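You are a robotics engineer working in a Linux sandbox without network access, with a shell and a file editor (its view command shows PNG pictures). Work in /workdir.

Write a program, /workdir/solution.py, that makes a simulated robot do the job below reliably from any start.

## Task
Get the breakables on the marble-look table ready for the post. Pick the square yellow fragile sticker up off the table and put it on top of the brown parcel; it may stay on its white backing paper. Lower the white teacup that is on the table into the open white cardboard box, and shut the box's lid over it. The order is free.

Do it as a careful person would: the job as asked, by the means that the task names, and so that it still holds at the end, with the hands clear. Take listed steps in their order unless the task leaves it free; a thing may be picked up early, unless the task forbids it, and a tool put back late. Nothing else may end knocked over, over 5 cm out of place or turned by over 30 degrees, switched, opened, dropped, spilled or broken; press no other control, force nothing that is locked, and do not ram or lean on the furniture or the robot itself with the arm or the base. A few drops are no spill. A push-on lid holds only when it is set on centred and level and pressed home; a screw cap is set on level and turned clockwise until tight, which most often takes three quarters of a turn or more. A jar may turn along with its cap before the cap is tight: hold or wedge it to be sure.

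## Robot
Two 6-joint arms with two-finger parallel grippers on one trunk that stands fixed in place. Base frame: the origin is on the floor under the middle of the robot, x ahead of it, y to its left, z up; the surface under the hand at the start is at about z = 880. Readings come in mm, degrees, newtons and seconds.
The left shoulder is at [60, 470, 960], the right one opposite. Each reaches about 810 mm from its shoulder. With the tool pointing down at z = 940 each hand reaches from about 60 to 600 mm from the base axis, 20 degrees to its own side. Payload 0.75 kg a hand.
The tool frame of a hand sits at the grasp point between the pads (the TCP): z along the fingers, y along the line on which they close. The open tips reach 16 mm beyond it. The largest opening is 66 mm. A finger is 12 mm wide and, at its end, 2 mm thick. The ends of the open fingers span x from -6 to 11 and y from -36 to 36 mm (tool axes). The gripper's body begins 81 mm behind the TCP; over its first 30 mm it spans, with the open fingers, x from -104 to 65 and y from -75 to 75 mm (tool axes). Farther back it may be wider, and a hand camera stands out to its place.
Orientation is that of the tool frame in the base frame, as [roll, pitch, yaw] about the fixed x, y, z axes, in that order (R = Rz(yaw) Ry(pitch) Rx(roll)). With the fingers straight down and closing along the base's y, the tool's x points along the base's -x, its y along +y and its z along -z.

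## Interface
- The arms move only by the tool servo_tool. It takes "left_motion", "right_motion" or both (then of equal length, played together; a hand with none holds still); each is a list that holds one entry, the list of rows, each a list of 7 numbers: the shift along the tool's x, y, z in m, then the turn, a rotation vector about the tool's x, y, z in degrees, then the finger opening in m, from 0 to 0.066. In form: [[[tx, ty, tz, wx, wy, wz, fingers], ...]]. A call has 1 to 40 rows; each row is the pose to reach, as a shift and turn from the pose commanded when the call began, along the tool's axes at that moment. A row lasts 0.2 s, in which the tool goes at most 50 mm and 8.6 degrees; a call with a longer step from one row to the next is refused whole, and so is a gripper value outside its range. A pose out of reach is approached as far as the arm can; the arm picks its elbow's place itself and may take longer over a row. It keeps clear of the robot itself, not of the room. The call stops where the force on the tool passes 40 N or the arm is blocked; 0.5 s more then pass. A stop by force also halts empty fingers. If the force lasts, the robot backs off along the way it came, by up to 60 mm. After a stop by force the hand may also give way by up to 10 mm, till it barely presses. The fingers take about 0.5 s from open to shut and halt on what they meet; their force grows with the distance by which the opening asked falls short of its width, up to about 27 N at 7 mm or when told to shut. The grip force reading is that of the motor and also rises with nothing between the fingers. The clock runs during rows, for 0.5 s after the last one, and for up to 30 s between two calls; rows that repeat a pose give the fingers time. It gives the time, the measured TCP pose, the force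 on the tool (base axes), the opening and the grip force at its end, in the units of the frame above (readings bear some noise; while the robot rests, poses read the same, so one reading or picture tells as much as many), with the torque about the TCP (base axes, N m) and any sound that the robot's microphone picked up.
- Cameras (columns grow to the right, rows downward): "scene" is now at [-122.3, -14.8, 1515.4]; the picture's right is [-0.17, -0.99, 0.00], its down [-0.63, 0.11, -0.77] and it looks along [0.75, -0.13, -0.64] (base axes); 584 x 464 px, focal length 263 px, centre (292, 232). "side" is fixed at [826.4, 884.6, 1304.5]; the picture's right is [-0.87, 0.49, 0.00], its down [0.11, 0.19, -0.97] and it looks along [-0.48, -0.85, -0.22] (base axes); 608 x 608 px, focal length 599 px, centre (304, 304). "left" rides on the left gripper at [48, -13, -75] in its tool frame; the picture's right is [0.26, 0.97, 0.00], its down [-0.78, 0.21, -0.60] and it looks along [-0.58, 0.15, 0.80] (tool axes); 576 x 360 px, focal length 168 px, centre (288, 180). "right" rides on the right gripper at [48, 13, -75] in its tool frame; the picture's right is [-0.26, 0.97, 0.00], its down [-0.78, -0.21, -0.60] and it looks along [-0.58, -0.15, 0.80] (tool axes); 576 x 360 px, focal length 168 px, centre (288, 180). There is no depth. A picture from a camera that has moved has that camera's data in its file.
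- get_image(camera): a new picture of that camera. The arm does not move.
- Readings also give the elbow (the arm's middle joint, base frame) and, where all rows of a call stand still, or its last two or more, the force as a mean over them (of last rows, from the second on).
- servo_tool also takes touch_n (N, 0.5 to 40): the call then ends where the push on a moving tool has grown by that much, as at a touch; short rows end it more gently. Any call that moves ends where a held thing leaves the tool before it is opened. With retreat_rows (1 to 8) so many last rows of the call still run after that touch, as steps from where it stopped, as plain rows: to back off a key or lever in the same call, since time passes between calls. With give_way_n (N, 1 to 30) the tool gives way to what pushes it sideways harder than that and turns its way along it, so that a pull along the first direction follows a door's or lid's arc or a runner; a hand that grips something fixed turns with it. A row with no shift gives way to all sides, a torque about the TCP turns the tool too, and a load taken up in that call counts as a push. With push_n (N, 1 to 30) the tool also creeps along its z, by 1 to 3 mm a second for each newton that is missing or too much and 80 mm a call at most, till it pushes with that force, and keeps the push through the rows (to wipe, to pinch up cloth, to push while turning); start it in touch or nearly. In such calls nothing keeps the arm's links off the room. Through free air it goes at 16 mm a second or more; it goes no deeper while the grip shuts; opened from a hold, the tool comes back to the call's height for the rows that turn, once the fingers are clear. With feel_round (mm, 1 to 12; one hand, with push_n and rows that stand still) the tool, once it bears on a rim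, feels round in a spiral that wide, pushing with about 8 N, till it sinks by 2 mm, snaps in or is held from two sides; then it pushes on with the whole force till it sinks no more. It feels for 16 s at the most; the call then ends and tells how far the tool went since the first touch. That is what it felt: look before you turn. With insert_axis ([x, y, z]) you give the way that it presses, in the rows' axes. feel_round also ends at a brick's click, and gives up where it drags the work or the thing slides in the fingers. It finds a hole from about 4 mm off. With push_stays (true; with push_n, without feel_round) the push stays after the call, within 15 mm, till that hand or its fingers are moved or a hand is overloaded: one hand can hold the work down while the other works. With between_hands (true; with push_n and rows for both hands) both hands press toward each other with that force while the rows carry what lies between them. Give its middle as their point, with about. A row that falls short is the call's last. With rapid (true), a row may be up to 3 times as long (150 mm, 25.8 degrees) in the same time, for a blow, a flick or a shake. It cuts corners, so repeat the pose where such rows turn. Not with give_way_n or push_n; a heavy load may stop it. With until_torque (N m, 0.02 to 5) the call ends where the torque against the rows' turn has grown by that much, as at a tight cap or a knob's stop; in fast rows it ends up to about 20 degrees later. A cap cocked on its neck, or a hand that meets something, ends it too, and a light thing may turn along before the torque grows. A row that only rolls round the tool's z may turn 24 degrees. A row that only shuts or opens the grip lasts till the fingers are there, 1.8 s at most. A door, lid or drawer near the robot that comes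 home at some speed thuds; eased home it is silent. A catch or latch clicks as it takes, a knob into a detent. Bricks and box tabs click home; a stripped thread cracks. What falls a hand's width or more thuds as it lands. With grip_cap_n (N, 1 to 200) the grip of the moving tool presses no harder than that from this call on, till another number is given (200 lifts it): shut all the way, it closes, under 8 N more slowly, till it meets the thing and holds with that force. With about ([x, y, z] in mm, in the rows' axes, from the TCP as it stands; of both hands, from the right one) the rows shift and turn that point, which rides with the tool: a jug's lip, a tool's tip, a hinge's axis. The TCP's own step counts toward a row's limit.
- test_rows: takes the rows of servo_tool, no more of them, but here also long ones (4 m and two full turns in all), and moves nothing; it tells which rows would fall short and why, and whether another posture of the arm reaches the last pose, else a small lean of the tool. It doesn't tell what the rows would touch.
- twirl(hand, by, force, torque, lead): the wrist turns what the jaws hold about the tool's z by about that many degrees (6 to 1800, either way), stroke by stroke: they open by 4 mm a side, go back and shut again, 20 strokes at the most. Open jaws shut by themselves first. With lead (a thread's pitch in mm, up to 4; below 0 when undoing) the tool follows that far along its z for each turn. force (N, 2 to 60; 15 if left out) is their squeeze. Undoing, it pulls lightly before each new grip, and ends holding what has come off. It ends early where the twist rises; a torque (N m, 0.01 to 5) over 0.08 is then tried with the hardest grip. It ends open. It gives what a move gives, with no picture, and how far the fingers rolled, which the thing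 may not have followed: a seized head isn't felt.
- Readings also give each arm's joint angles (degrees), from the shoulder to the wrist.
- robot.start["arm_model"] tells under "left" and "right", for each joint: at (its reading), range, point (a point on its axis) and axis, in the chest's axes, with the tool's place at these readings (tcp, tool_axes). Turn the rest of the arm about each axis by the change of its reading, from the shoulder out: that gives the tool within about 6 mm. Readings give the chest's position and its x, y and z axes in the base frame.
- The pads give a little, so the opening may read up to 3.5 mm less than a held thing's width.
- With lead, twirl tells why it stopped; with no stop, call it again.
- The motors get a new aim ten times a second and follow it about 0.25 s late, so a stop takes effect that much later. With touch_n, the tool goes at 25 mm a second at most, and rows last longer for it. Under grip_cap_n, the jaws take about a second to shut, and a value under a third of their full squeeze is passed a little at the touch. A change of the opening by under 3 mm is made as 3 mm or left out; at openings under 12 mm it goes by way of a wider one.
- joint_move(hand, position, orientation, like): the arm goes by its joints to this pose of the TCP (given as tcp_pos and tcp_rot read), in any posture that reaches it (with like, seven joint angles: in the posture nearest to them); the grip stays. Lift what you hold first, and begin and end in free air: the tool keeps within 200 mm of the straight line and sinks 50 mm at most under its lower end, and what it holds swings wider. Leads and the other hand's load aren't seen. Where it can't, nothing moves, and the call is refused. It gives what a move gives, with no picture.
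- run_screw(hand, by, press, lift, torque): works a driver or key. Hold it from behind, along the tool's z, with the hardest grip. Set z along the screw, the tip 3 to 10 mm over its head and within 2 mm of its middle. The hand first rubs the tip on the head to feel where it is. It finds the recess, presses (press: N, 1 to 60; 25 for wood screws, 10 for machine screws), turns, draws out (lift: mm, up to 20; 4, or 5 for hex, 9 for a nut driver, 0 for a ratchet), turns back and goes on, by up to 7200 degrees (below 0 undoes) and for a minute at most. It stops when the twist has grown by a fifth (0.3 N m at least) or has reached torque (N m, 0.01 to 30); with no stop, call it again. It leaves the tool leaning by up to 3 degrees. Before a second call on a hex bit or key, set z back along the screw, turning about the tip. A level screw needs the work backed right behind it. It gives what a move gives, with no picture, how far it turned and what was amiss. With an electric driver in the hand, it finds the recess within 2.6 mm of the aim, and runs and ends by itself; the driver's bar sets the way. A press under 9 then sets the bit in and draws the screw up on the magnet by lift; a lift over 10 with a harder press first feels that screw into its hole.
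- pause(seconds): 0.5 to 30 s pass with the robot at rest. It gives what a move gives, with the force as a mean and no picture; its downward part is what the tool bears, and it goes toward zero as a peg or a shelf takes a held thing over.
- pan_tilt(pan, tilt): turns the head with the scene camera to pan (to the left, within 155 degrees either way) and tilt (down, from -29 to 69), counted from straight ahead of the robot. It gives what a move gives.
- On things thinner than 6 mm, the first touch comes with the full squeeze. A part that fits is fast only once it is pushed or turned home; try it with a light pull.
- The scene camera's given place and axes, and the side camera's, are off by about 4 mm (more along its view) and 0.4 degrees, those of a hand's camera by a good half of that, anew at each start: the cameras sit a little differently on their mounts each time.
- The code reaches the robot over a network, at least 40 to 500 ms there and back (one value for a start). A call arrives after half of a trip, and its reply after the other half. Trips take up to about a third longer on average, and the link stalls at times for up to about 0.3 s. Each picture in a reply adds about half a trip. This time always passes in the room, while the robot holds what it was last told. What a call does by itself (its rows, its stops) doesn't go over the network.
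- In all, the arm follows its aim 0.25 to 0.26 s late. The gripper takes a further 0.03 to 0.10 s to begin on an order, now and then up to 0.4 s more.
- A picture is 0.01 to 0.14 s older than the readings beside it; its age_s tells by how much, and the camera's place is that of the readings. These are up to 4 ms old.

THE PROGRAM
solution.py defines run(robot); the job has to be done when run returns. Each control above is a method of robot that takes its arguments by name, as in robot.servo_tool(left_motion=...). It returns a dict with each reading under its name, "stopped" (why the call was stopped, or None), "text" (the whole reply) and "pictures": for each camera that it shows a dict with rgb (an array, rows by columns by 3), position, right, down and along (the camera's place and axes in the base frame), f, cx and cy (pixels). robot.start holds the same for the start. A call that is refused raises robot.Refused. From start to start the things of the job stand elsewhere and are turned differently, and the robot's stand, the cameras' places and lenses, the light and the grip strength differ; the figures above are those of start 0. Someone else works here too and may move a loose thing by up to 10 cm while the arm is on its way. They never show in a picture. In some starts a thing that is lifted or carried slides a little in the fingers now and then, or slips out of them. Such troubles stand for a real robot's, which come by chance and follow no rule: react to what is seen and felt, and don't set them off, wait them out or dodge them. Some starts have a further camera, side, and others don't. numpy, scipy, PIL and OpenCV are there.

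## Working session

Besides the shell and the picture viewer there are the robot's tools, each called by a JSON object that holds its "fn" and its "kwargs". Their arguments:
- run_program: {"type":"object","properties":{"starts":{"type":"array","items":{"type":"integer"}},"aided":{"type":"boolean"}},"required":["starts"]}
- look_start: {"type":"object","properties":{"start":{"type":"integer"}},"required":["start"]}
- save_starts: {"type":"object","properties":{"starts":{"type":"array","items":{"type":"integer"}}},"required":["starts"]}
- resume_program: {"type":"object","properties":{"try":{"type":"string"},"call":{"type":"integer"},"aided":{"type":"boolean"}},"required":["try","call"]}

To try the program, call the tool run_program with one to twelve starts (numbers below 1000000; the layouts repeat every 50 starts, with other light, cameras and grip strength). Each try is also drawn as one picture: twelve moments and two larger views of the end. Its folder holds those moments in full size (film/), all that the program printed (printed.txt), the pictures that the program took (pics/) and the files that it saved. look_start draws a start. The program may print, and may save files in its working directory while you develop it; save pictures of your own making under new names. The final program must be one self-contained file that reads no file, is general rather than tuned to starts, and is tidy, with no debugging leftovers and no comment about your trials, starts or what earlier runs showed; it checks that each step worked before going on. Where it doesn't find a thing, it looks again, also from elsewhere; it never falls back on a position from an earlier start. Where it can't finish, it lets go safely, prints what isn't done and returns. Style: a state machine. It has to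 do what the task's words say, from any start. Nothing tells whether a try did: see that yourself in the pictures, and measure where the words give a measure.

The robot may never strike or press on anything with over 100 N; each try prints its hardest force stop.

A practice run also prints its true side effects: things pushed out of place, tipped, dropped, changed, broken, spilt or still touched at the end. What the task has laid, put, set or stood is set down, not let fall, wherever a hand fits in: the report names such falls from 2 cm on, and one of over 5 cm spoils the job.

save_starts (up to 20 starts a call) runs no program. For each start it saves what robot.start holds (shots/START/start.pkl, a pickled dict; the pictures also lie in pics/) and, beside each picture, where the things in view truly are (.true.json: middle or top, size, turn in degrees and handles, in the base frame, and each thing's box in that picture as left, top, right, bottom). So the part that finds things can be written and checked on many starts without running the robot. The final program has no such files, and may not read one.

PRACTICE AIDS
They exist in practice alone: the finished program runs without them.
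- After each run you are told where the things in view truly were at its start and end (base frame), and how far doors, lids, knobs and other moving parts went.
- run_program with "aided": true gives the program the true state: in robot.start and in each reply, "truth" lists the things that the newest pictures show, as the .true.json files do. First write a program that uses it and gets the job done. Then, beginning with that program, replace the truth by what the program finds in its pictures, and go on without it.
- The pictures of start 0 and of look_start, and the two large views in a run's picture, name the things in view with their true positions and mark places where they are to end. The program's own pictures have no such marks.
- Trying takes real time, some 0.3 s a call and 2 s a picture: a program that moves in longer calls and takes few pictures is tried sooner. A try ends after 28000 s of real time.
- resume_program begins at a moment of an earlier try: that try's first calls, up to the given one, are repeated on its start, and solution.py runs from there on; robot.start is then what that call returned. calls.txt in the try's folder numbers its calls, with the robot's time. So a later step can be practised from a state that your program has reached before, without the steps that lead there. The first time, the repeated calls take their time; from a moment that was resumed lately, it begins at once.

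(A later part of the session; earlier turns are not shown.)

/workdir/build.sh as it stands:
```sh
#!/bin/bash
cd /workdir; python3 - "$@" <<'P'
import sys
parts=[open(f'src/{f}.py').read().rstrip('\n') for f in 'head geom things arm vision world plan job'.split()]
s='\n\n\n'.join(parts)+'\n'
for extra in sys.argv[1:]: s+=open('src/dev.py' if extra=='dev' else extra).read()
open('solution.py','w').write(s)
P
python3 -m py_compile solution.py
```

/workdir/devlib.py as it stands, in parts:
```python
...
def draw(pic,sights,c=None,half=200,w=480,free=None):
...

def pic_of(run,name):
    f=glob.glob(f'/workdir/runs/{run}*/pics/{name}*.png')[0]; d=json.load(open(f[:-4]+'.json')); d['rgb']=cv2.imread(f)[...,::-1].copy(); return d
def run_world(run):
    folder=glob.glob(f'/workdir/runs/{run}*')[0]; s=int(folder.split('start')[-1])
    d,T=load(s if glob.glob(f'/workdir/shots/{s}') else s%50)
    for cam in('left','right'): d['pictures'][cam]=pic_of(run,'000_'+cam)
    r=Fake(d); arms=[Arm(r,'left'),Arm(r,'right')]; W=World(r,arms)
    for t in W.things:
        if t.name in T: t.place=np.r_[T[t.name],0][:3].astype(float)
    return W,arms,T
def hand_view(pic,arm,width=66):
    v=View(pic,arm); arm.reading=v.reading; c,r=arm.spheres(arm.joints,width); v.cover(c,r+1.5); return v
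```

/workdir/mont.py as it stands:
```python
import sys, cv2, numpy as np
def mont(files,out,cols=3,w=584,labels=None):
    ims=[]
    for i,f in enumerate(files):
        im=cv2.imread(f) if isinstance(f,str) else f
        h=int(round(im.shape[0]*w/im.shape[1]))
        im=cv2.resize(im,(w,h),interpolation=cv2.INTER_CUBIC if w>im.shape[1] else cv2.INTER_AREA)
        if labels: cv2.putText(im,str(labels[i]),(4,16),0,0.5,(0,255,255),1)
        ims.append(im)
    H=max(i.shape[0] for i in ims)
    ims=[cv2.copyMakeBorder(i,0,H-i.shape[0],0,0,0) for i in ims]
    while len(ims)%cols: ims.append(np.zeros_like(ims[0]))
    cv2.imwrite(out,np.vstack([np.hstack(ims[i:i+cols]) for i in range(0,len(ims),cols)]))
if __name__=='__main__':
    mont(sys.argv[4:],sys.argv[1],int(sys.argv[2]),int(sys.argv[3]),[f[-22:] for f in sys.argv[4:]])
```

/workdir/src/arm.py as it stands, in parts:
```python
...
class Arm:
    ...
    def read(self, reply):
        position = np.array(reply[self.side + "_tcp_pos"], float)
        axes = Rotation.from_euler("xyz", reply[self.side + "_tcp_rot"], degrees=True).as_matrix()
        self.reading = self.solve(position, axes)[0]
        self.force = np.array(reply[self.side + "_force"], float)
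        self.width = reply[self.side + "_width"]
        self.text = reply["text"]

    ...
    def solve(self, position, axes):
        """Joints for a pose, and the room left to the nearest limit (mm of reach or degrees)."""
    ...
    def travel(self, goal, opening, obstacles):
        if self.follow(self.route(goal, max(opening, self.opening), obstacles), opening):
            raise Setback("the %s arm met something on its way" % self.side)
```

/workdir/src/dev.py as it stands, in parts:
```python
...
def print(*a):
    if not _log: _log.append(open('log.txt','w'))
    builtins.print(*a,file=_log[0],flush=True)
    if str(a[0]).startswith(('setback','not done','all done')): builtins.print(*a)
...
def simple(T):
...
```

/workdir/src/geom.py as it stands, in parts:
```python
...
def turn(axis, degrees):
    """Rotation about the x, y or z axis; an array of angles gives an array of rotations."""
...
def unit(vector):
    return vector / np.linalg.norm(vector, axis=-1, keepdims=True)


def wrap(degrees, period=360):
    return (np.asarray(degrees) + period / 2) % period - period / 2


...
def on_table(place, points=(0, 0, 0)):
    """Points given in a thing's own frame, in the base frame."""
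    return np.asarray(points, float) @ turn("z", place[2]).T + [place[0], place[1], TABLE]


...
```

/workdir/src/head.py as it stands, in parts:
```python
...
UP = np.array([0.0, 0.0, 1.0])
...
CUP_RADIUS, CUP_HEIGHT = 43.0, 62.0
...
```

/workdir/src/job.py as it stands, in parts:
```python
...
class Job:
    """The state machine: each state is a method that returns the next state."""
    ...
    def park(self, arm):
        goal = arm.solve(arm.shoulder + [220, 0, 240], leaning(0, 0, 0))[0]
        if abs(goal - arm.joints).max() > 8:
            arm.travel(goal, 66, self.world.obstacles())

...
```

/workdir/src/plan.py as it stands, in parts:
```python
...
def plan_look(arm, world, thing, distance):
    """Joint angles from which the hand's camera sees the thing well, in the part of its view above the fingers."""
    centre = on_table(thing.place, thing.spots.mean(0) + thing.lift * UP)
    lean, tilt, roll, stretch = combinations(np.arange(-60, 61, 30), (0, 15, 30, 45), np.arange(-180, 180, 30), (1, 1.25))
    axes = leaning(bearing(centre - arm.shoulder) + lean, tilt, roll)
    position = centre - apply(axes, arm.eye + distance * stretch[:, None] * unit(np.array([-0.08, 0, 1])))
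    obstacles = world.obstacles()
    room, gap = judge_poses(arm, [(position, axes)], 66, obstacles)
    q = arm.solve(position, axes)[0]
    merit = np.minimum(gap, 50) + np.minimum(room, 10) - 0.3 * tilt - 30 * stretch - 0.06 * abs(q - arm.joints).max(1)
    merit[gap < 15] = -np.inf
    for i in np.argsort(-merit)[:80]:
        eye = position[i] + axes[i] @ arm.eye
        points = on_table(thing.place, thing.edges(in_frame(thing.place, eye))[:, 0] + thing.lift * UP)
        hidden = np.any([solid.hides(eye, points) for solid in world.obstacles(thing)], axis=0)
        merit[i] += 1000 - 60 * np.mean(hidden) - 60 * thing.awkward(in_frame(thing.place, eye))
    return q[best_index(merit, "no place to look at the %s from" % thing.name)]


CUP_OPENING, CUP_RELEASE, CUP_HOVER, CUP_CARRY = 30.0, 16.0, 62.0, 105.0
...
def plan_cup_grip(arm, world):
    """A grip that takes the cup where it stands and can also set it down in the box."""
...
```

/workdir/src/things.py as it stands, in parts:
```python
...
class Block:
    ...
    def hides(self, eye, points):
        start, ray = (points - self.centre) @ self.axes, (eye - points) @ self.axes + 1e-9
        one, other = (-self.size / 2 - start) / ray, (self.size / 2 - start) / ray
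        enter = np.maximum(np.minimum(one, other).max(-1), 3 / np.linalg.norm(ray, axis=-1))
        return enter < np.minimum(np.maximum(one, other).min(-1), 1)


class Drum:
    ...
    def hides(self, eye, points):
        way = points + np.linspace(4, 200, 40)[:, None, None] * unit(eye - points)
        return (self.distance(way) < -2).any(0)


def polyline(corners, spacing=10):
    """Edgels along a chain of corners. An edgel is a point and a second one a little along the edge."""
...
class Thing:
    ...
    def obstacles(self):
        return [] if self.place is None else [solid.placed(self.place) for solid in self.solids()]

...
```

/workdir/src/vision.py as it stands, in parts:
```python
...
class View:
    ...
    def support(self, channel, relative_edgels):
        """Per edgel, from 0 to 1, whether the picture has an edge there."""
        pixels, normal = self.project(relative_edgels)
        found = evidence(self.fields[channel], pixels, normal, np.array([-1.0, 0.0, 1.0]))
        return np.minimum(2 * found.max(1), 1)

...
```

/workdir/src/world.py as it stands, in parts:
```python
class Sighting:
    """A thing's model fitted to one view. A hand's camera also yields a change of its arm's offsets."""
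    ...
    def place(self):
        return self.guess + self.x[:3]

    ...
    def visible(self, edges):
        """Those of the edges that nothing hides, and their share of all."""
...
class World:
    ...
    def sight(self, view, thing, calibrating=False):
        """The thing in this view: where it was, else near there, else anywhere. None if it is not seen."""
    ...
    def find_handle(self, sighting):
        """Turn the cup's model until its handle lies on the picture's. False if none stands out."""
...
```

View /workdir/tmp/a.png

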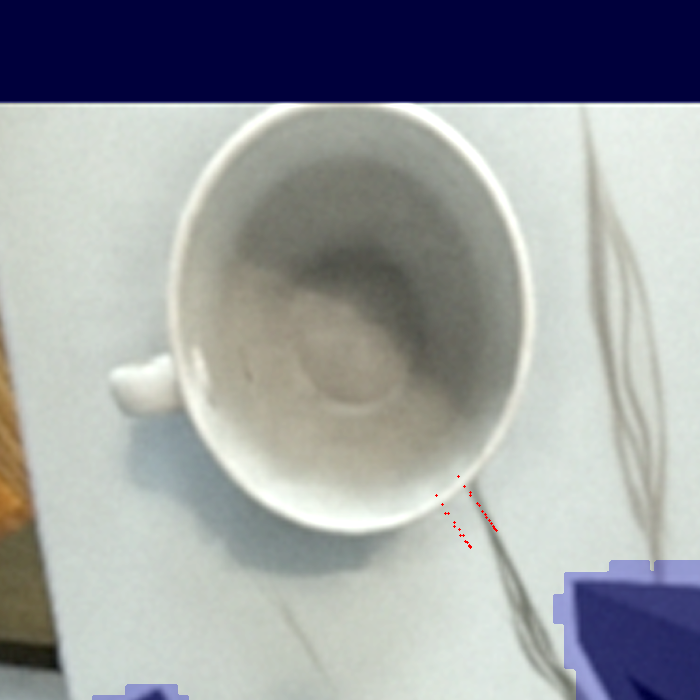

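```bash
cd /workdir; sed -i 's/unit(np.array(\[-0.08, 0, 1\]))/unit(np.array([-0.2, 0, 1]))/' src/plan.py; cat > e8.py <<'E'

def run(robot):
    J=Job(robot); W=J.world
    for a in J.arms: J.park(a)
    robot.get_image(camera='scene')
    T=simple(robot.start['truth']); T.update(_D['truth'])
    for t in W.things:
        if t.name in T: t.place=T[t.name].astype(float)
    for arm,things in((J.right,((W.box,230),(W.cup,190))),(J.left,((W.sticker,190),(W.parcel,220)))):
        for t,dist in things:
            try:
                arm.travel(plan_look(arm,W,t,dist),66,W.obstacles())
                robot.get_image(camera=arm.side)
                if t is W.cup:
                    g=plan_cup_grip(arm,W)
                    arm.travel(arm.solve(on_table(t.place,g[0]+CUP_HOVER*UP),turn('z',t.place[2])@g[1])[0],CUP_OPENING,W.obstacles())
                    robot.get_image(camera=arm.side)
            except Setback as e: print('setback',t.name,e)
        J.park(arm)
E
./build.sh dev e8.py
```

```text
(no output)
```

{"fn": "run_program", "kwargs": {"starts": [0,1,2,3,4,5,7,8,11,15,24,26], "aided": true}}

```text
start 0: the program ran to its end; ended at 32 s after 14 calls; force stops 0; side effects: none; picture: runs/015_start0/film.png
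truly, at the start (base frame, mm): fragile sticker middle [550.0, 20.0, 883.0], its own corners [[598.0, 71.0, 884.0], [500.0, 66.0, 895.0], [502.0, -31.0, 884.0], [601.0, -27.0, 893.0]], 100% lying open; small parcel middle [368.0, 88.0, 927.0], turned -82.0 degrees; teacup middle [304.0, -414.0, 911.0], turned -144.0 degrees; white mailer box top [602.0, -355.0, 882.0], turned 171.0 degrees; white mailer box lid middle [589.0, -437.0, 1033.0], turned to 105.0 degrees (shut 0.0, open 115.0); mailer box middle [602.0, -355.0, 917.0], turned 171.0 degrees
truly, at the end (base frame, mm): fragile sticker middle [550.0, 20.0, 883.0], its own corners [[598.0, 71.0, 884.0], [500.0, 66.0, 895.0], [502.0, -31.0, 884.0], [601.0, -27.0, 893.0]], 100% lying open; small parcel middle [368.0, 88.0, 927.0], turned -82.0 degrees; teacup middle [304.0, -414.0, 911.0], turned -144.0 degrees; white mailer box top [602.0, -355.0, 882.0], turned 171.0 degrees; white mailer box lid middle [589.0, -437.0, 1033.0], turned to 105.0 degrees (shut 0.0, open 115.0); mailer box middle [602.0, -355.0, 917.0], turned 171.0 degrees
truly, parts that move: white mailer box lid turns from 0 (shut) to 115 (open) degrees: 105 at the start, 105 to 105 on the way, 105 at the end

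start 1: the program ran to its end; ended at 43 s after 14 calls; force stops 0; side effects: none; picture: runs/015_start1/film.png
truly, at the start (base frame, mm): fragile sticker middle [500.0, 20.0, 883.0], its own corners [[548.0, 71.0, 884.0], [450.0, 66.0, 895.0], [452.0, -31.0, 884.0], [551.0, -27.0, 893.0]], 100% lying open; small parcel middle [367.0, 208.0, 927.0], turned 2.0 degrees; teacup middle [310.0, -310.0, 911.0], turned 109.0 degrees; white mailer box top [340.0, -107.0, 882.0], turned 136.0 degrees; white mailer box lid middle [283.0, -167.0, 1033.0], turned to 105.0 degrees (shut 0.0, open 115.0); mailer box middle [340.0, -107.0, 917.0], turned 136.0 degrees; roll of warning tape middle [628.0, 440.0, 904.0], turned -90.0 degrees; white backing paper middle [500.0, 20.0, 883.0], its own corners [[550.0, 73.0, 885.0], [448.0, 68.0, 895.0], [450.0, -33.0, 885.0], [553.0, -29.0, 894.0]], 100% lying open
truly, at the end (base frame, mm): fragile sticker middle [500.0, 20.0, 883.0], its own corners [[548.0, 71.0, 884.0], [450.0, 66.0, 895.0], [452.0, -31.0, 884.0], [551.0, -27.0, 893.0]], 100% lying open; small parcel middle [367.0, 208.0, 927.0], turned 2.0 degrees; teacup middle [310.0, -310.0, 911.0], turned 109.0 degrees; white mailer box top [340.0, -107.0, 882.0], turned 136.0 degrees; white mailer box lid middle [283.0, -167.0, 1033.0], turned to 105.0 degrees (shut 0.0, open 115.0)
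truly, parts that move: white mailer box lid turns from 0 (shut) to 115 (open) degrees: 105 at the start, 105 to 105 on the way, 105 at the end

start 2: the program ran to its end; ended at 48 s after 14 calls; force stops 0; side effects: none; picture: runs/015_start2/film.png
truly, at the start (base frame, mm): fragile sticker middle [500.0, -30.0, 883.0], its own corners [[548.0, 21.0, 884.0], [450.0, 16.0, 895.0], [452.0, -81.0, 884.0], [551.0, -77.0, 893.0]], 100% lying open; small parcel middle [446.0, -169.0, 927.0], turned -73.0 degrees; teacup middle [267.0, -344.0, 911.0], turned 32.0 degrees; white mailer box top [573.0, -469.0, 882.0], turned 5.0 degrees; white mailer box lid middle [565.0, -386.0, 1033.0], turned to 105.0 degrees (shut 0.0, open 115.0); mailer box middle [573.0, -469.0, 917.0], turned 5.0 degrees
truly, at the end (base frame, mm): fragile sticker middle [500.0, -30.0, 883.0], its own corners [[548.0, 21.0, 884.0], [450.0, 16.0, 895.0], [452.0, -81.0, 884.0], [551.0, -77.0, 893.0]], 100% lying open; small parcel middle [446.0, -169.0, 927.0], turned -73.0 degrees; teacup middle [267.0, -344.0, 911.0], turned 32.0 degrees; white mailer box top [573.0, -469.0, 882.0], turned 5.0 degrees; white mailer box lid middle [565.0, -386.0, 1033.0], turned to 105.0 degrees (shut 0.0, open 115.0); mailer box middle [573.0, -469.0, 917.0], turned 5.0 degrees
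truly, parts that move: white mailer box lid turns from 0 (shut) to 115 (open) degrees: 105 at the start, 105 to 105 on the way, 105 at the end

start 3: the program ran to its end; ended at 39 s after 14 calls; force stops 0; side effects: none; picture: runs/015_start3/film.png
truly, at the start (base frame, mm): fragile sticker middle [550.0, 170.0, 883.0], its own corners [[598.0, 221.0, 884.0], [500.0, 216.0, 895.0], [502.0, 118.0, 884.0], [601.0, 123.0, 893.0]], 100% lying open; small parcel middle [390.0, 202.0, 927.0], turned 96.0 degrees; teacup middle [339.0, -209.0, 911.0], turned 74.0 degrees; white mailer box top [517.0, -284.0, 882.0], turned -70.0 degrees; white mailer box lid middle [595.0, -255.0, 1033.0], turned to 105.0 degrees (shut 0.0, open 115.0); mailer box middle [517.0, -284.0, 917.0], turned -70.0 degrees
truly, at the end (base frame, mm): fragile sticker middle [550.0, 170.0, 883.0], its own corners [[598.0, 221.0, 884.0], [500.0, 216.0, 895.0], [502.0, 118.0, 884.0], [601.0, 123.0, 893.0]], 100% lying open; small parcel middle [390.0, 202.0, 927.0], turned 96.0 degrees; teacup middle [342.0, -128.0, 911.0], turned 76.0 degrees; white mailer box top [517.0, -284.0, 882.0], turned -70.0 degrees; white mailer box lid middle [595.0, -255.0, 1033.0], turned to 105.0 degrees (shut 0.0, open 115.0); mailer box middle [517.0, -284.0, 917.0], turned -70.0 degrees
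truly, parts that move: white mailer box lid turns from 0 (shut) to 115 (open) degrees: 105 at the start, 105 to 105 on the way, 105 at the end

start 4: the program ran to its end; ended at 40 s after 14 calls; force stops 0; side effects: none; picture: runs/015_start4/film.png
truly, at the start (base frame, mm): fragile sticker middle [550.0, 20.0, 883.0], its own corners [[598.0, 71.0, 884.0], [500.0, 66.0, 895.0], [502.0, -32.0, 884.0], [601.0, -27.0, 893.0]], 100% lying open; small parcel middle [389.0, 98.0, 927.0], turned -159.0 degrees; teacup middle [307.0, -373.0, 911.0], turned 170.0 degrees; white mailer box lid middle [482.0, -382.0, 1033.0], turned to 105.0 degrees (shut 0.0, open 115.0); mailer box middle [542.0, -324.0, 917.0], turned 134.0 degrees
truly, at the end (base frame, mm): fragile sticker middle [550.0, 20.0, 883.0], its own corners [[598.0, 71.0, 884.0], [500.0, 66.0, 895.0], [502.0, -32.0, 884.0], [601.0, -27.0, 893.0]], 100% lying open; small parcel middle [389.0, 98.0, 927.0], turned -159.0 degrees; teacup middle [307.0, -373.0, 911.0], turned 170.0 degrees; white mailer box lid middle [482.0, -382.0, 1033.0], turned to 105.0 degrees (shut 0.0, open 115.0); mailer box middle [542.0, -324.0, 917.0], turned 134.0 degrees
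truly, parts that move: white mailer box lid turns from 0 (shut) to 115 (open) degrees: 105 at the start, 105 to 105 on the way, 105 at the end

start 5: the program ran to its end; ended at 33 s after 15 calls; force stops 0; side effects: none; picture: runs/015_start5/film.png
truly, at the start (base frame, mm): fragile sticker middle [500.0, 220.0, 883.0], its own corners [[548.0, 271.0, 884.0], [450.0, 266.0, 895.0], [452.0, 169.0, 884.0], [551.0, 173.0, 893.0]], 100% lying open; small parcel middle [305.0, 327.0, 927.0], turned -137.0 degrees; teacup middle [268.0, -207.0, 911.0], turned -68.0 degrees; white mailer box top [409.0, -24.0, 882.0], turned -114.0 degrees; white mailer box lid middle [485.0, -58.0, 1033.0], turned to 105.0 degrees (shut 0.0, open 115.0); white backing paper middle [500.0, 220.0, 883.0], its own corners [[550.0, 273.0, 885.0], [448.0, 268.0, 895.0], [450.0, 167.0, 885.0], [553.0, 171.0, 894.0]], 100% lying open; mailer box middle [409.0, -24.0, 917.0], turned -114.0 degrees
truly, at the end (base frame, mm): fragile sticker middle [500.0, 220.0, 883.0], its own corners [[548.0, 271.0, 884.0], [450.0, 266.0, 895.0], [452.0, 169.0, 884.0], [551.0, 173.0, 893.0]], 100% lying open; small parcel middle [305.0, 327.0, 927.0], turned -137.0 degrees; teacup middle [268.0, -207.0, 911.0], turned -68.0 degrees; white mailer box top [409.0, -24.0, 882.0], turned -114.0 degrees; white mailer box lid middle [485.0, -58.0, 1033.0], turned to 105.0 degrees (shut 0.0, open 115.0)
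truly, parts that move: white mailer box lid turns from 0 (shut) to 115 (open) degrees: 105 at the start, 105 to 105 on the way, 105 at the end

start 7: the program ran to its end; ended at 39 s after 14 calls; force stops 0; side effects: none; picture: runs/015_start7/film.png
truly, at the start (base frame, mm): fragile sticker middle [500.0, 70.0, 883.0], its own corners [[548.0, 121.0, 884.0], [450.0, 116.0, 895.0], [452.0, 19.0, 884.0], [551.0, 23.0, 893.0]], 100% lying open; small parcel middle [450.0, 275.0, 927.0], turned 85.0 degrees; teacup middle [301.0, -147.0, 911.0], turned -175.0 degrees; white mailer box top [504.0, -251.0, 882.0], turned 165.0 degrees; white mailer box lid middle [483.0, -331.0, 1033.0], turned to 105.0 degrees (shut 0.0, open 115.0); mailer box middle [504.0, -251.0, 917.0], turned 165.0 degrees
truly, at the end (base frame, mm): fragile sticker middle [500.0, 70.0, 883.0], its own corners [[548.0, 121.0, 884.0], [450.0, 116.0, 895.0], [452.0, 19.0, 884.0], [551.0, 23.0, 893.0]], 100% lying open; small parcel middle [450.0, 275.0, 927.0], turned 85.0 degrees; teacup middle [301.0, -147.0, 911.0], turned -175.0 degrees; white mailer box top [504.0, -251.0, 882.0], turned 165.0 degrees; white mailer box lid middle [483.0, -331.0, 1033.0], turned to 105.0 degrees (shut 0.0, open 115.0); mailer box middle [504.0, -251.0, 917.0], turned 165.0 degrees
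truly, parts that move: white mailer box lid turns from 0 (shut) to 115 (open) degrees: 105 at the start, 105 to 105 on the way, 105 at the end

start 8: the program ran to its end; ended at 40 s after 14 calls; force stops 0; side effects: none; picture: runs/015_start8/film.png
truly, at the start (base frame, mm): fragile sticker middle [500.0, 20.0, 883.0], its own corners [[548.0, 71.0, 884.0], [450.0, 66.0, 895.0], [452.0, -31.0, 884.0], [551.0, -27.0, 893.0]], 100% lying open; small parcel middle [295.0, 150.0, 927.0], turned 179.0 degrees; teacup middle [362.0, -330.0, 911.0], turned -162.0 degrees; white mailer box top [547.0, -227.0, 882.0], turned 135.0 degrees; white mailer box lid middle [488.0, -286.0, 1033.0], turned to 105.0 degrees (shut 0.0, open 115.0); mailer box middle [547.0, -227.0, 917.0], turned 135.0 degrees; white backing paper middle [500.0, 20.0, 883.0], its own corners [[550.0, 73.0, 885.0], [448.0, 68.0, 895.0], [450.0, -34.0, 885.0], [553.0, -29.0, 894.0]], 100% lying open
truly, at the end (base frame, mm): fragile sticker middle [500.0, 20.0, 883.0], its own corners [[548.0, 71.0, 884.0], [450.0, 66.0, 895.0], [452.0, -31.0, 884.0], [551.0, -27.0, 893.0]], 100% lying open; small parcel middle [295.0, 150.0, 927.0], turned 179.0 degrees; teacup middle [349.0, -260.0, 911.0], turned -164.0 degrees; white mailer box top [547.0, -227.0, 882.0], turned 135.0 degrees; white mailer box lid middle [488.0, -286.0, 1033.0], turned to 105.0 degrees (shut 0.0, open 115.0)
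truly, parts that move: white mailer box lid turns from 0 (shut) to 115 (open) degrees: 105 at the start, 105 to 105 on the way, 105 at the end

start 11: the program ran to its end; ended at 31 s after 14 calls; force stops 0; side effects: none; picture: runs/015_start11/film.png
truly, at the start (base frame, mm): fragile sticker middle [500.0, 20.0, 883.0], its own corners [[548.0, 71.0, 884.0], [450.0, 66.0, 895.0], [452.0, -31.0, 884.0], [551.0, -27.0, 893.0]], 100% lying open; small parcel middle [303.0, 19.0, 927.0], turned 92.0 degrees; teacup middle [303.0, -369.0, 911.0], turned -144.0 degrees; white mailer box top [609.0, -332.0, 882.0], turned -64.0 degrees; white mailer box lid middle [683.0, -295.0, 1033.0], turned to 105.0 degrees (shut 0.0, open 115.0)
truly, at the end (base frame, mm): fragile sticker middle [500.0, 20.0, 883.0], its own corners [[548.0, 71.0, 884.0], [450.0, 66.0, 895.0], [452.0, -31.0, 884.0], [551.0, -27.0, 893.0]], 100% lying open; small parcel middle [303.0, 19.0, 927.0], turned 92.0 degrees; teacup middle [303.0, -369.0, 911.0], turned -144.0 degrees; white mailer box lid middle [683.0, -295.0, 1033.0], turned to 105.0 degrees (shut 0.0, open 115.0)
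truly, parts that move: white mailer box lid turns from 0 (shut) to 115 (open) degrees: 105 at the start, 105 to 105 on the way, 105 at the end

start 15: the program ran to its end; ended at 36 s after 15 calls; force stops 0; side effects: none; picture: runs/015_start15/film.png
truly, at the start (base frame, mm): fragile sticker middle [500.0, 220.0, 883.0], its own corners [[548.0, 271.0, 884.0], [450.0, 266.0, 895.0], [452.0, 169.0, 884.0], [551.0, 173.0, 893.0]], 100% lying open; small parcel middle [341.0, 202.0, 927.0], turned -40.0 degrees; teacup middle [263.0, -233.0, 911.0], turned 81.0 degrees; white mailer box lid middle [476.0, -97.0, 1033.0], turned to 105.0 degrees (shut 0.0, open 115.0); white backing paper middle [500.0, 220.0, 883.0], its own corners [[550.0, 273.0, 885.0], [448.0, 268.0, 895.0], [450.0, 167.0, 885.0], [553.0, 171.0, 894.0]], 100% lying open
truly, at the end (base frame, mm): fragile sticker middle [500.0, 220.0, 883.0], its own corners [[548.0, 271.0, 884.0], [450.0, 266.0, 895.0], [452.0, 169.0, 884.0], [551.0, 173.0, 893.0]], 100% lying open; small parcel middle [341.0, 202.0, 927.0], turned -40.0 degrees; teacup middle [333.0, -261.0, 911.0], turned 92.0 degrees; white mailer box lid middle [476.0, -97.0, 1033.0], turned to 105.0 degrees (shut 0.0, open 115.0)
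truly, parts that move: white mailer box lid turns from 0 (shut) to 115 (open) degrees: 105 at the start, 105 to 105 on the way, 105 at the end

start 24: the program ran to its end; ended at 37 s after 15 calls; force stops 0; side effects: none; picture: runs/015_start24/film.png
truly, at the start (base frame, mm): fragile sticker middle [500.0, 220.0, 883.0], its own corners [[548.0, 271.0, 884.0], [450.0, 266.0, 895.0], [452.0, 169.0, 884.0], [551.0, 173.0, 893.0]], 100% lying open; small parcel middle [324.0, 371.0, 927.0], turned 18.0 degrees; teacup middle [346.0, -175.0, 911.0], turned 87.0 degrees; white mailer box lid middle [366.0, 36.0, 1033.0], turned to 105.0 degrees (shut 0.0, open 115.0); mailer box middle [449.0, 39.0, 917.0], turned 92.0 degrees; white backing paper middle [500.0, 220.0, 883.0], its own corners [[550.0, 273.0, 885.0], [448.0, 268.0, 895.0], [450.0, 167.0, 885.0], [553.0, 171.0, 894.0]], 100% lying open
truly, at the end (base frame, mm): fragile sticker middle [500.0, 220.0, 883.0], its own corners [[548.0, 271.0, 884.0], [450.0, 266.0, 895.0], [452.0, 169.0, 884.0], [551.0, 173.0, 893.0]], 100% lying open; small parcel middle [324.0, 371.0, 927.0], turned 18.0 degrees; teacup middle [397.0, -125.0, 911.0], turned 85.0 degrees; white mailer box lid middle [366.0, 36.0, 1033.0], turned to 105.0 degrees (shut 0.0, open 115.0)
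truly, parts that move: white mailer box lid turns from 0 (shut) to 115 (open) degrees: 105 at the start, 105 to 105 on the way, 105 at the end

start 26: the program ran to its end; ended at 49 s after 15 calls; force stops 0; side effects: none; picture: runs/015_start26/film.png
truly, at the start (base frame, mm): fragile sticker middle [500.0, 70.0, 883.0], its own corners [[548.0, 121.0, 884.0], [450.0, 116.0, 895.0], [452.0, 19.0, 884.0], [551.0, 23.0, 893.0]], 100% lying open; small parcel middle [360.0, 236.0, 927.0], turned -10.0 degrees; teacup middle [349.0, -146.0, 911.0], turned 85.0 degrees; white mailer box lid middle [429.0, -141.0, 1033.0], turned to 105.0 degrees (shut 0.0, open 115.0); mailer box middle [503.0, -178.0, 917.0], turned 63.0 degrees
truly, at the end (base frame, mm): fragile sticker middle [500.0, 70.0, 883.0], its own corners [[548.0, 121.0, 884.0], [450.0, 116.0, 895.0], [452.0, 19.0, 884.0], [551.0, 23.0, 893.0]], 100% lying open; small parcel middle [360.0, 236.0, 927.0], turned -10.0 degrees; teacup middle [349.0, -146.0, 911.0], turned 85.0 degrees; white mailer box lid middle [429.0, -141.0, 1033.0], turned to 105.0 degrees (shut 0.0, open 115.0)
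truly, parts that move: white mailer box lid turns from 0 (shut) to 115 (open) degrees: 105 at the start, 105 to 105 on the way, 105 at the end
```

```bash
cd /workdir; ls runs/015_start3/pics; cat runs/015_start3/calls.txt | cut -c1-150; python3 - <<'E'
import glob
from mont import mont
fs=[]
for s in (0,3,8,15,24,26):
    r=sorted(glob.glob(f'runs/015_start{s}/pics/*_right.png'))[1:]; l=sorted(glob.glob(f'runs/015_start{s}/pics/*_left.png'))[1:]
    fs+=r+l
mont(fs,'tmp/a.png',5,400,[f[9:] for f in fs])
E
```

```text
000_left.json
000_left.png
000_right.json
000_right.png
000_scene.json
000_scene.png
000_side.json
000_side.png
002_scene.json
002_scene.png
004_right.json
004_right.png
007_right.json
007_right.png
010_right.json
010_right.png
014_left.json
014_left.png
017_left.json
017_left.png
1 3.9 s servo_tool
2 4.1 s get_image
3 8.0 s servo_tool
4 8.2 s get_image
5 10.7 s servo_tool
6 10.8 s get_image
7 18.2 s servo_tool
8 18.4 s get_image
9 26.8 s servo_tool
10 31.7 s servo_tool
11 31.9 s get_image
12 34.8 s servo_tool
13 35.0 s get_image
14 39.1 s servo_tool
```

View /workdir/tmp/a.png

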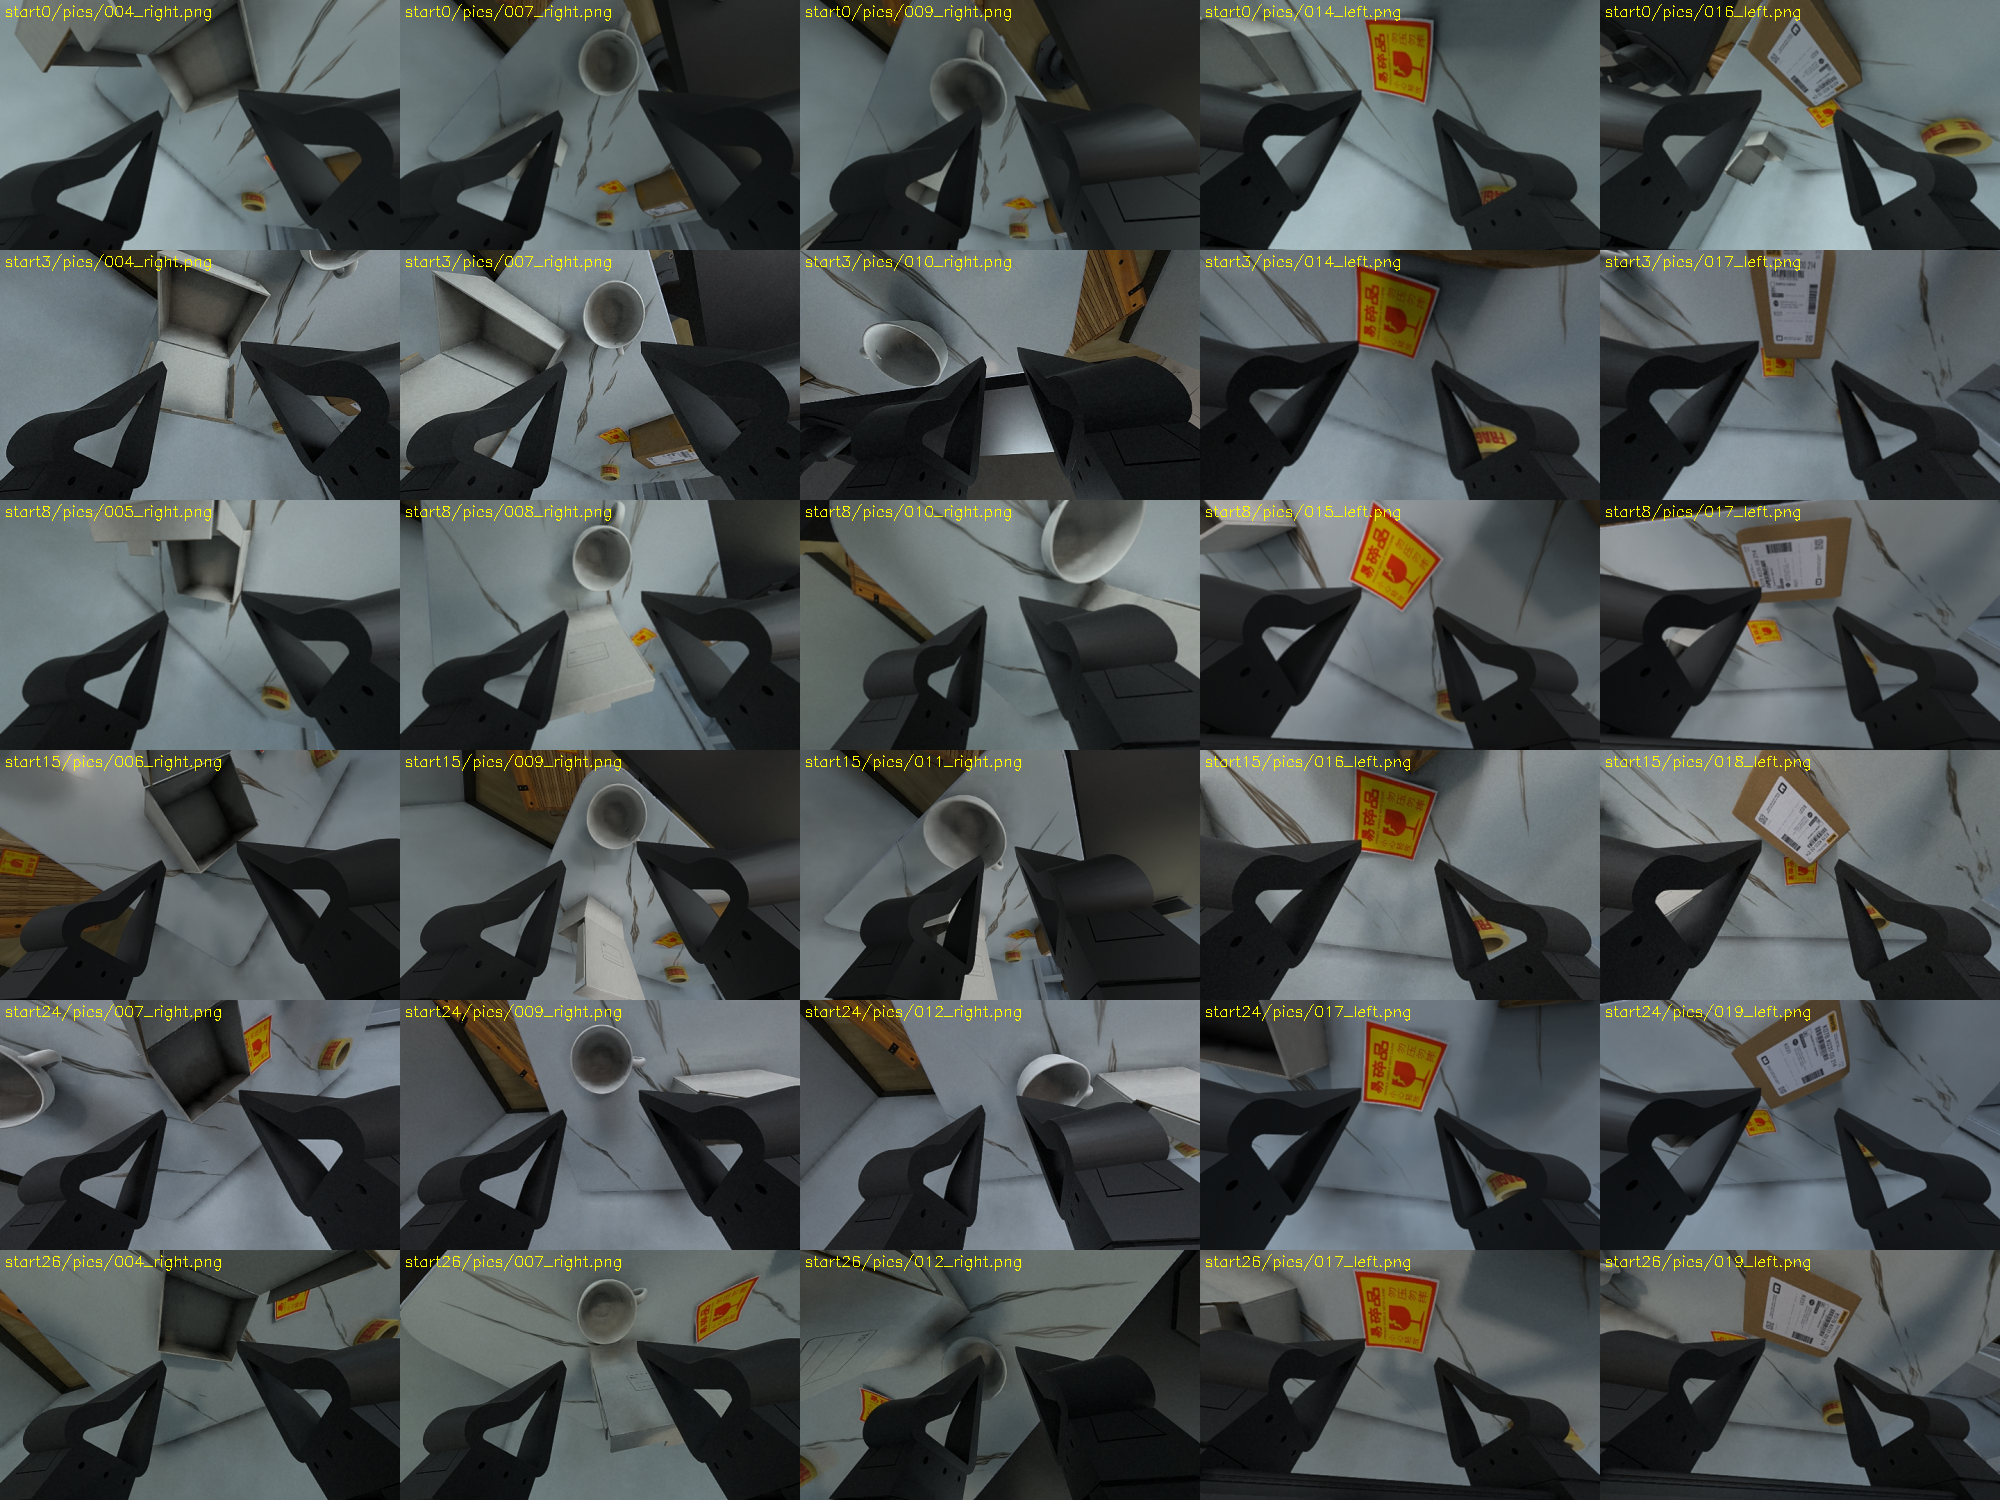

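```bash
cd /workdir; export OMP_NUM_THREADS=1
cat > t14.py <<'E'
from devlib import *
ims=[]
for st in (0,1,2,3,4,5,7,8,11,15,24,26):
    run=f'015_start{st}'; import devlib
    g0=glob.glob
    fs=sorted(glob.glob(f'runs/{run}/pics/*_right.png'))
    W,(L,R),T=run_world(run+'/'); pic=pic_of(run+'/',fs[2].split('/')[-1][:-4]); v=hand_view(pic,R)
    s=W.sight(v,W.cup,True); W.cup.place=s.place; R.offset+=s.change
    s=Sighting(v,W.cup,W.cup.place,s.others); true=T['cup'][2]
    ok=W.find_handle(s); print(st,ok,round(float(wrap(W.cup.place[2]-true))),getattr(W,'dbg',''))
    s.guess[2]=W.cup.place[2] if ok else true
    W.cup.edges=W.cup.handle_edges
    ims.append(draw(pic,[s],c=on_table(s.place,(52,0,40)),half=45,w=400))
mont(ims,'tmp/a.png',4,400)
E
python3 - <<'E'
s=open('/workdir/devlib.py').read()
s=s.replace("glob.glob(f'/workdir/runs/{run}*/pics/{name}*.png')[0]","glob.glob(f'{folder_of(run)}/pics/{name}*.png')[0]").replace("folder=glob.glob(f'/workdir/runs/{run}*')[0]","folder=folder_of(run)")
s=s.replace("def pic_of","def folder_of(run):\n    run=run.rstrip('/'); return (glob.glob(f'/workdir/runs/{run}') or glob.glob(f'/workdir/runs/{run}*'))[0]\ndef pic_of")
open('/workdir/devlib.py','w').write(s)
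E
python3 t14.py
```

```text
0 False 0 
1 False 0 
2 False 0 
3 False 0 
4 False 0 
5 False 0 
7 False 0 
8 True 9 
11 True -3 
15 False 0 
24 False 0 
26 False 0 
```

View /workdir/tmp/a.png

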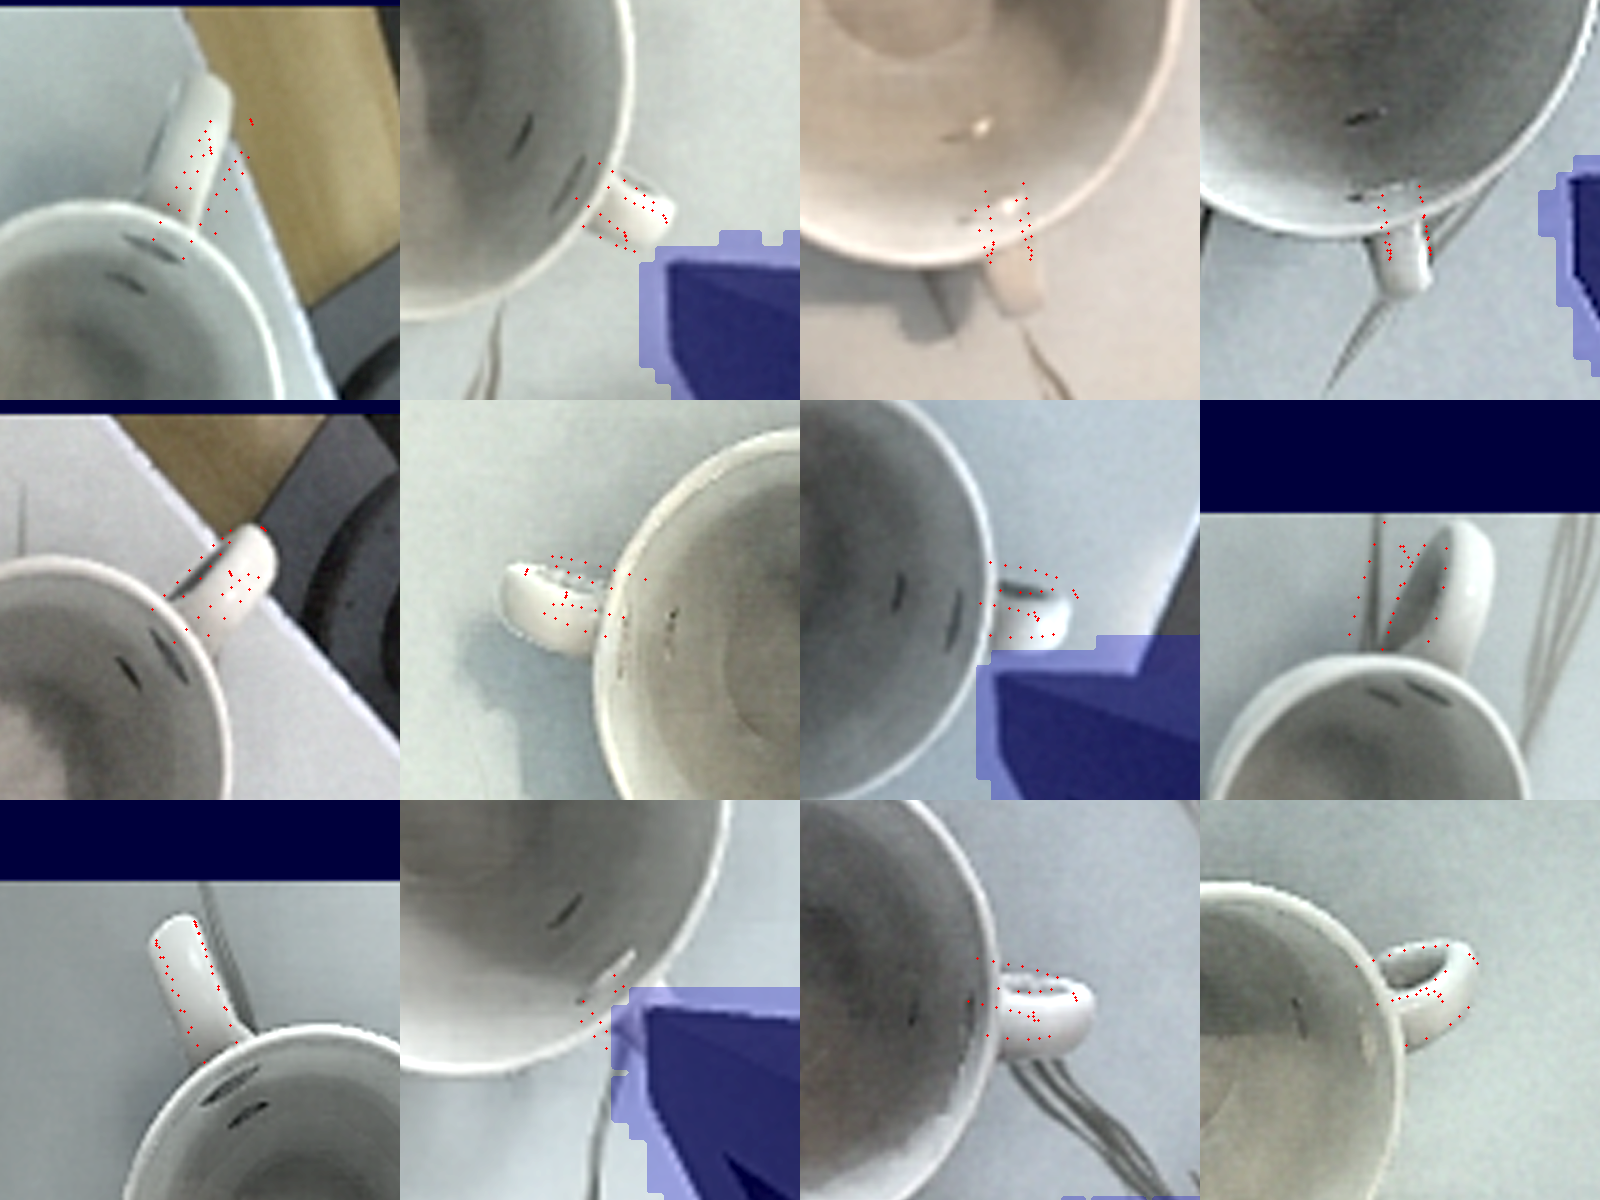

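```bash
cd /workdir; export OMP_NUM_THREADS=1; cat > t15.py <<'E'
from devlib import *
from scipy.optimize import minimize
data=[]
for st in (0,1,2,3,4,5,7,8,11,15,24,26):
    run=f'015_start{st}'; fs=sorted(glob.glob(f'runs/{run}/pics/*_right.png'))
    W,(L,R),T=run_world(run); pic=pic_of(run,fs[2].split('/')[-1][:-4]); v=hand_view(pic,R)
    s=W.sight(v,W.cup,True); W.cup.place=s.place; R.offset+=s.change
    data.append((st,W,pic,Sighting(v,W.cup,W.cup.place,s.others),T['cup'][2]))
def make(P):
    prof=P[:12].reshape(6,2); w,r=P[12:]
    c=np.array([45,38.]); inner=prof-r*unit(prof-c)
    pts=np.array([(x,y,z) for pr,ww in((prof,w-r),(inner,w)) for x,z in pr for y in(ww,-ww)])
    def edges(eye):
        flat=(pts[:,:2]-eye[:2])/(eye[2]-pts[:,2:]); h=cv2.convexHull(flat.astype(np.float32)*1000,returnPoints=False)[:,0]
        e=polyline(pts[np.r_[h,h[0]]],2)
        return e[~Drum((0,0,46),CUP_RADIUS+3,36).hides(eye,e[:,0]+50*unit(e[:,0]-eye))]
    return edges
def scan(s,edges,yaws):
    o=[]
    for s.guess[2] in yaws:
        e=s.visible(edges)[0]; o.append(s.support(e) if len(e) else 0)
    return np.array(o)
def cost(P):
    ed=make(P); return -np.mean([scan(s,ed,t+np.arange(-8,9,1.5)).max() for st,W,pic,s,t in data if st not in(15,)])
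P=np.array([42,56,56,58,66,53,69,43,62,29,40,16,6,2.5])
print(cost(P)); rng=np.random.default_rng(0); best=cost(P); t0=time.time()
while time.time()-t0<200:
    Q=P+rng.normal(size=14)*np.r_[[1.5]*12,.5,.5]*(rng.random(14)<.3); Q[13]=max(Q[13],.3); c=cost(Q)
    if c<best: best,P=c,Q
print(best,P); ed=make(P); ims=[]
for st,W,pic,s,t in data:
    Y=np.arange(0,360,2.); sc=scan(s,ed,Y); y=Y[sc.argmax()]
    print(st,'err',wrap(y-t).round(),'best %.2f'%sc.max(),'second %.2f'%sc[abs(wrap(Y-y))>20].max())
    s.guess[2]=y; W.cup.edges=ed; ims.append(draw(pic,[s],c=on_table(s.place,(52,0,40)),half=45,w=400))
mont(ims,'tmp/a.png',4,400)
E
python3 t15.py
```

```text
-0.4583047873993705
-0.5333017657342946 [42.1 56.2 56.  59.4 57.8 50.8 71.5 44.7 59.3 37.4 39.4 18.2  5.1  4.1]
0 err 6.0 best 0.67 second 0.23
1 err 85.0 best 0.58 second 0.50
2 err -158.0 best 0.36 second 0.17
3 err -2.0 best 0.51 second 0.42
4 err -2.0 best 0.56 second 0.37
5 err 4.0 best 0.53 second 0.34
7 err -3.0 best 0.36 second 0.22
8 err 0.0 best 0.68 second 0.38
11 err -4.0 best 0.62 second 0.20
15 err -51.0 best 0.37 second 0.17
24 err 1.0 best 0.55 second 0.17
26 err 1.0 best 0.54 second 0.45
```

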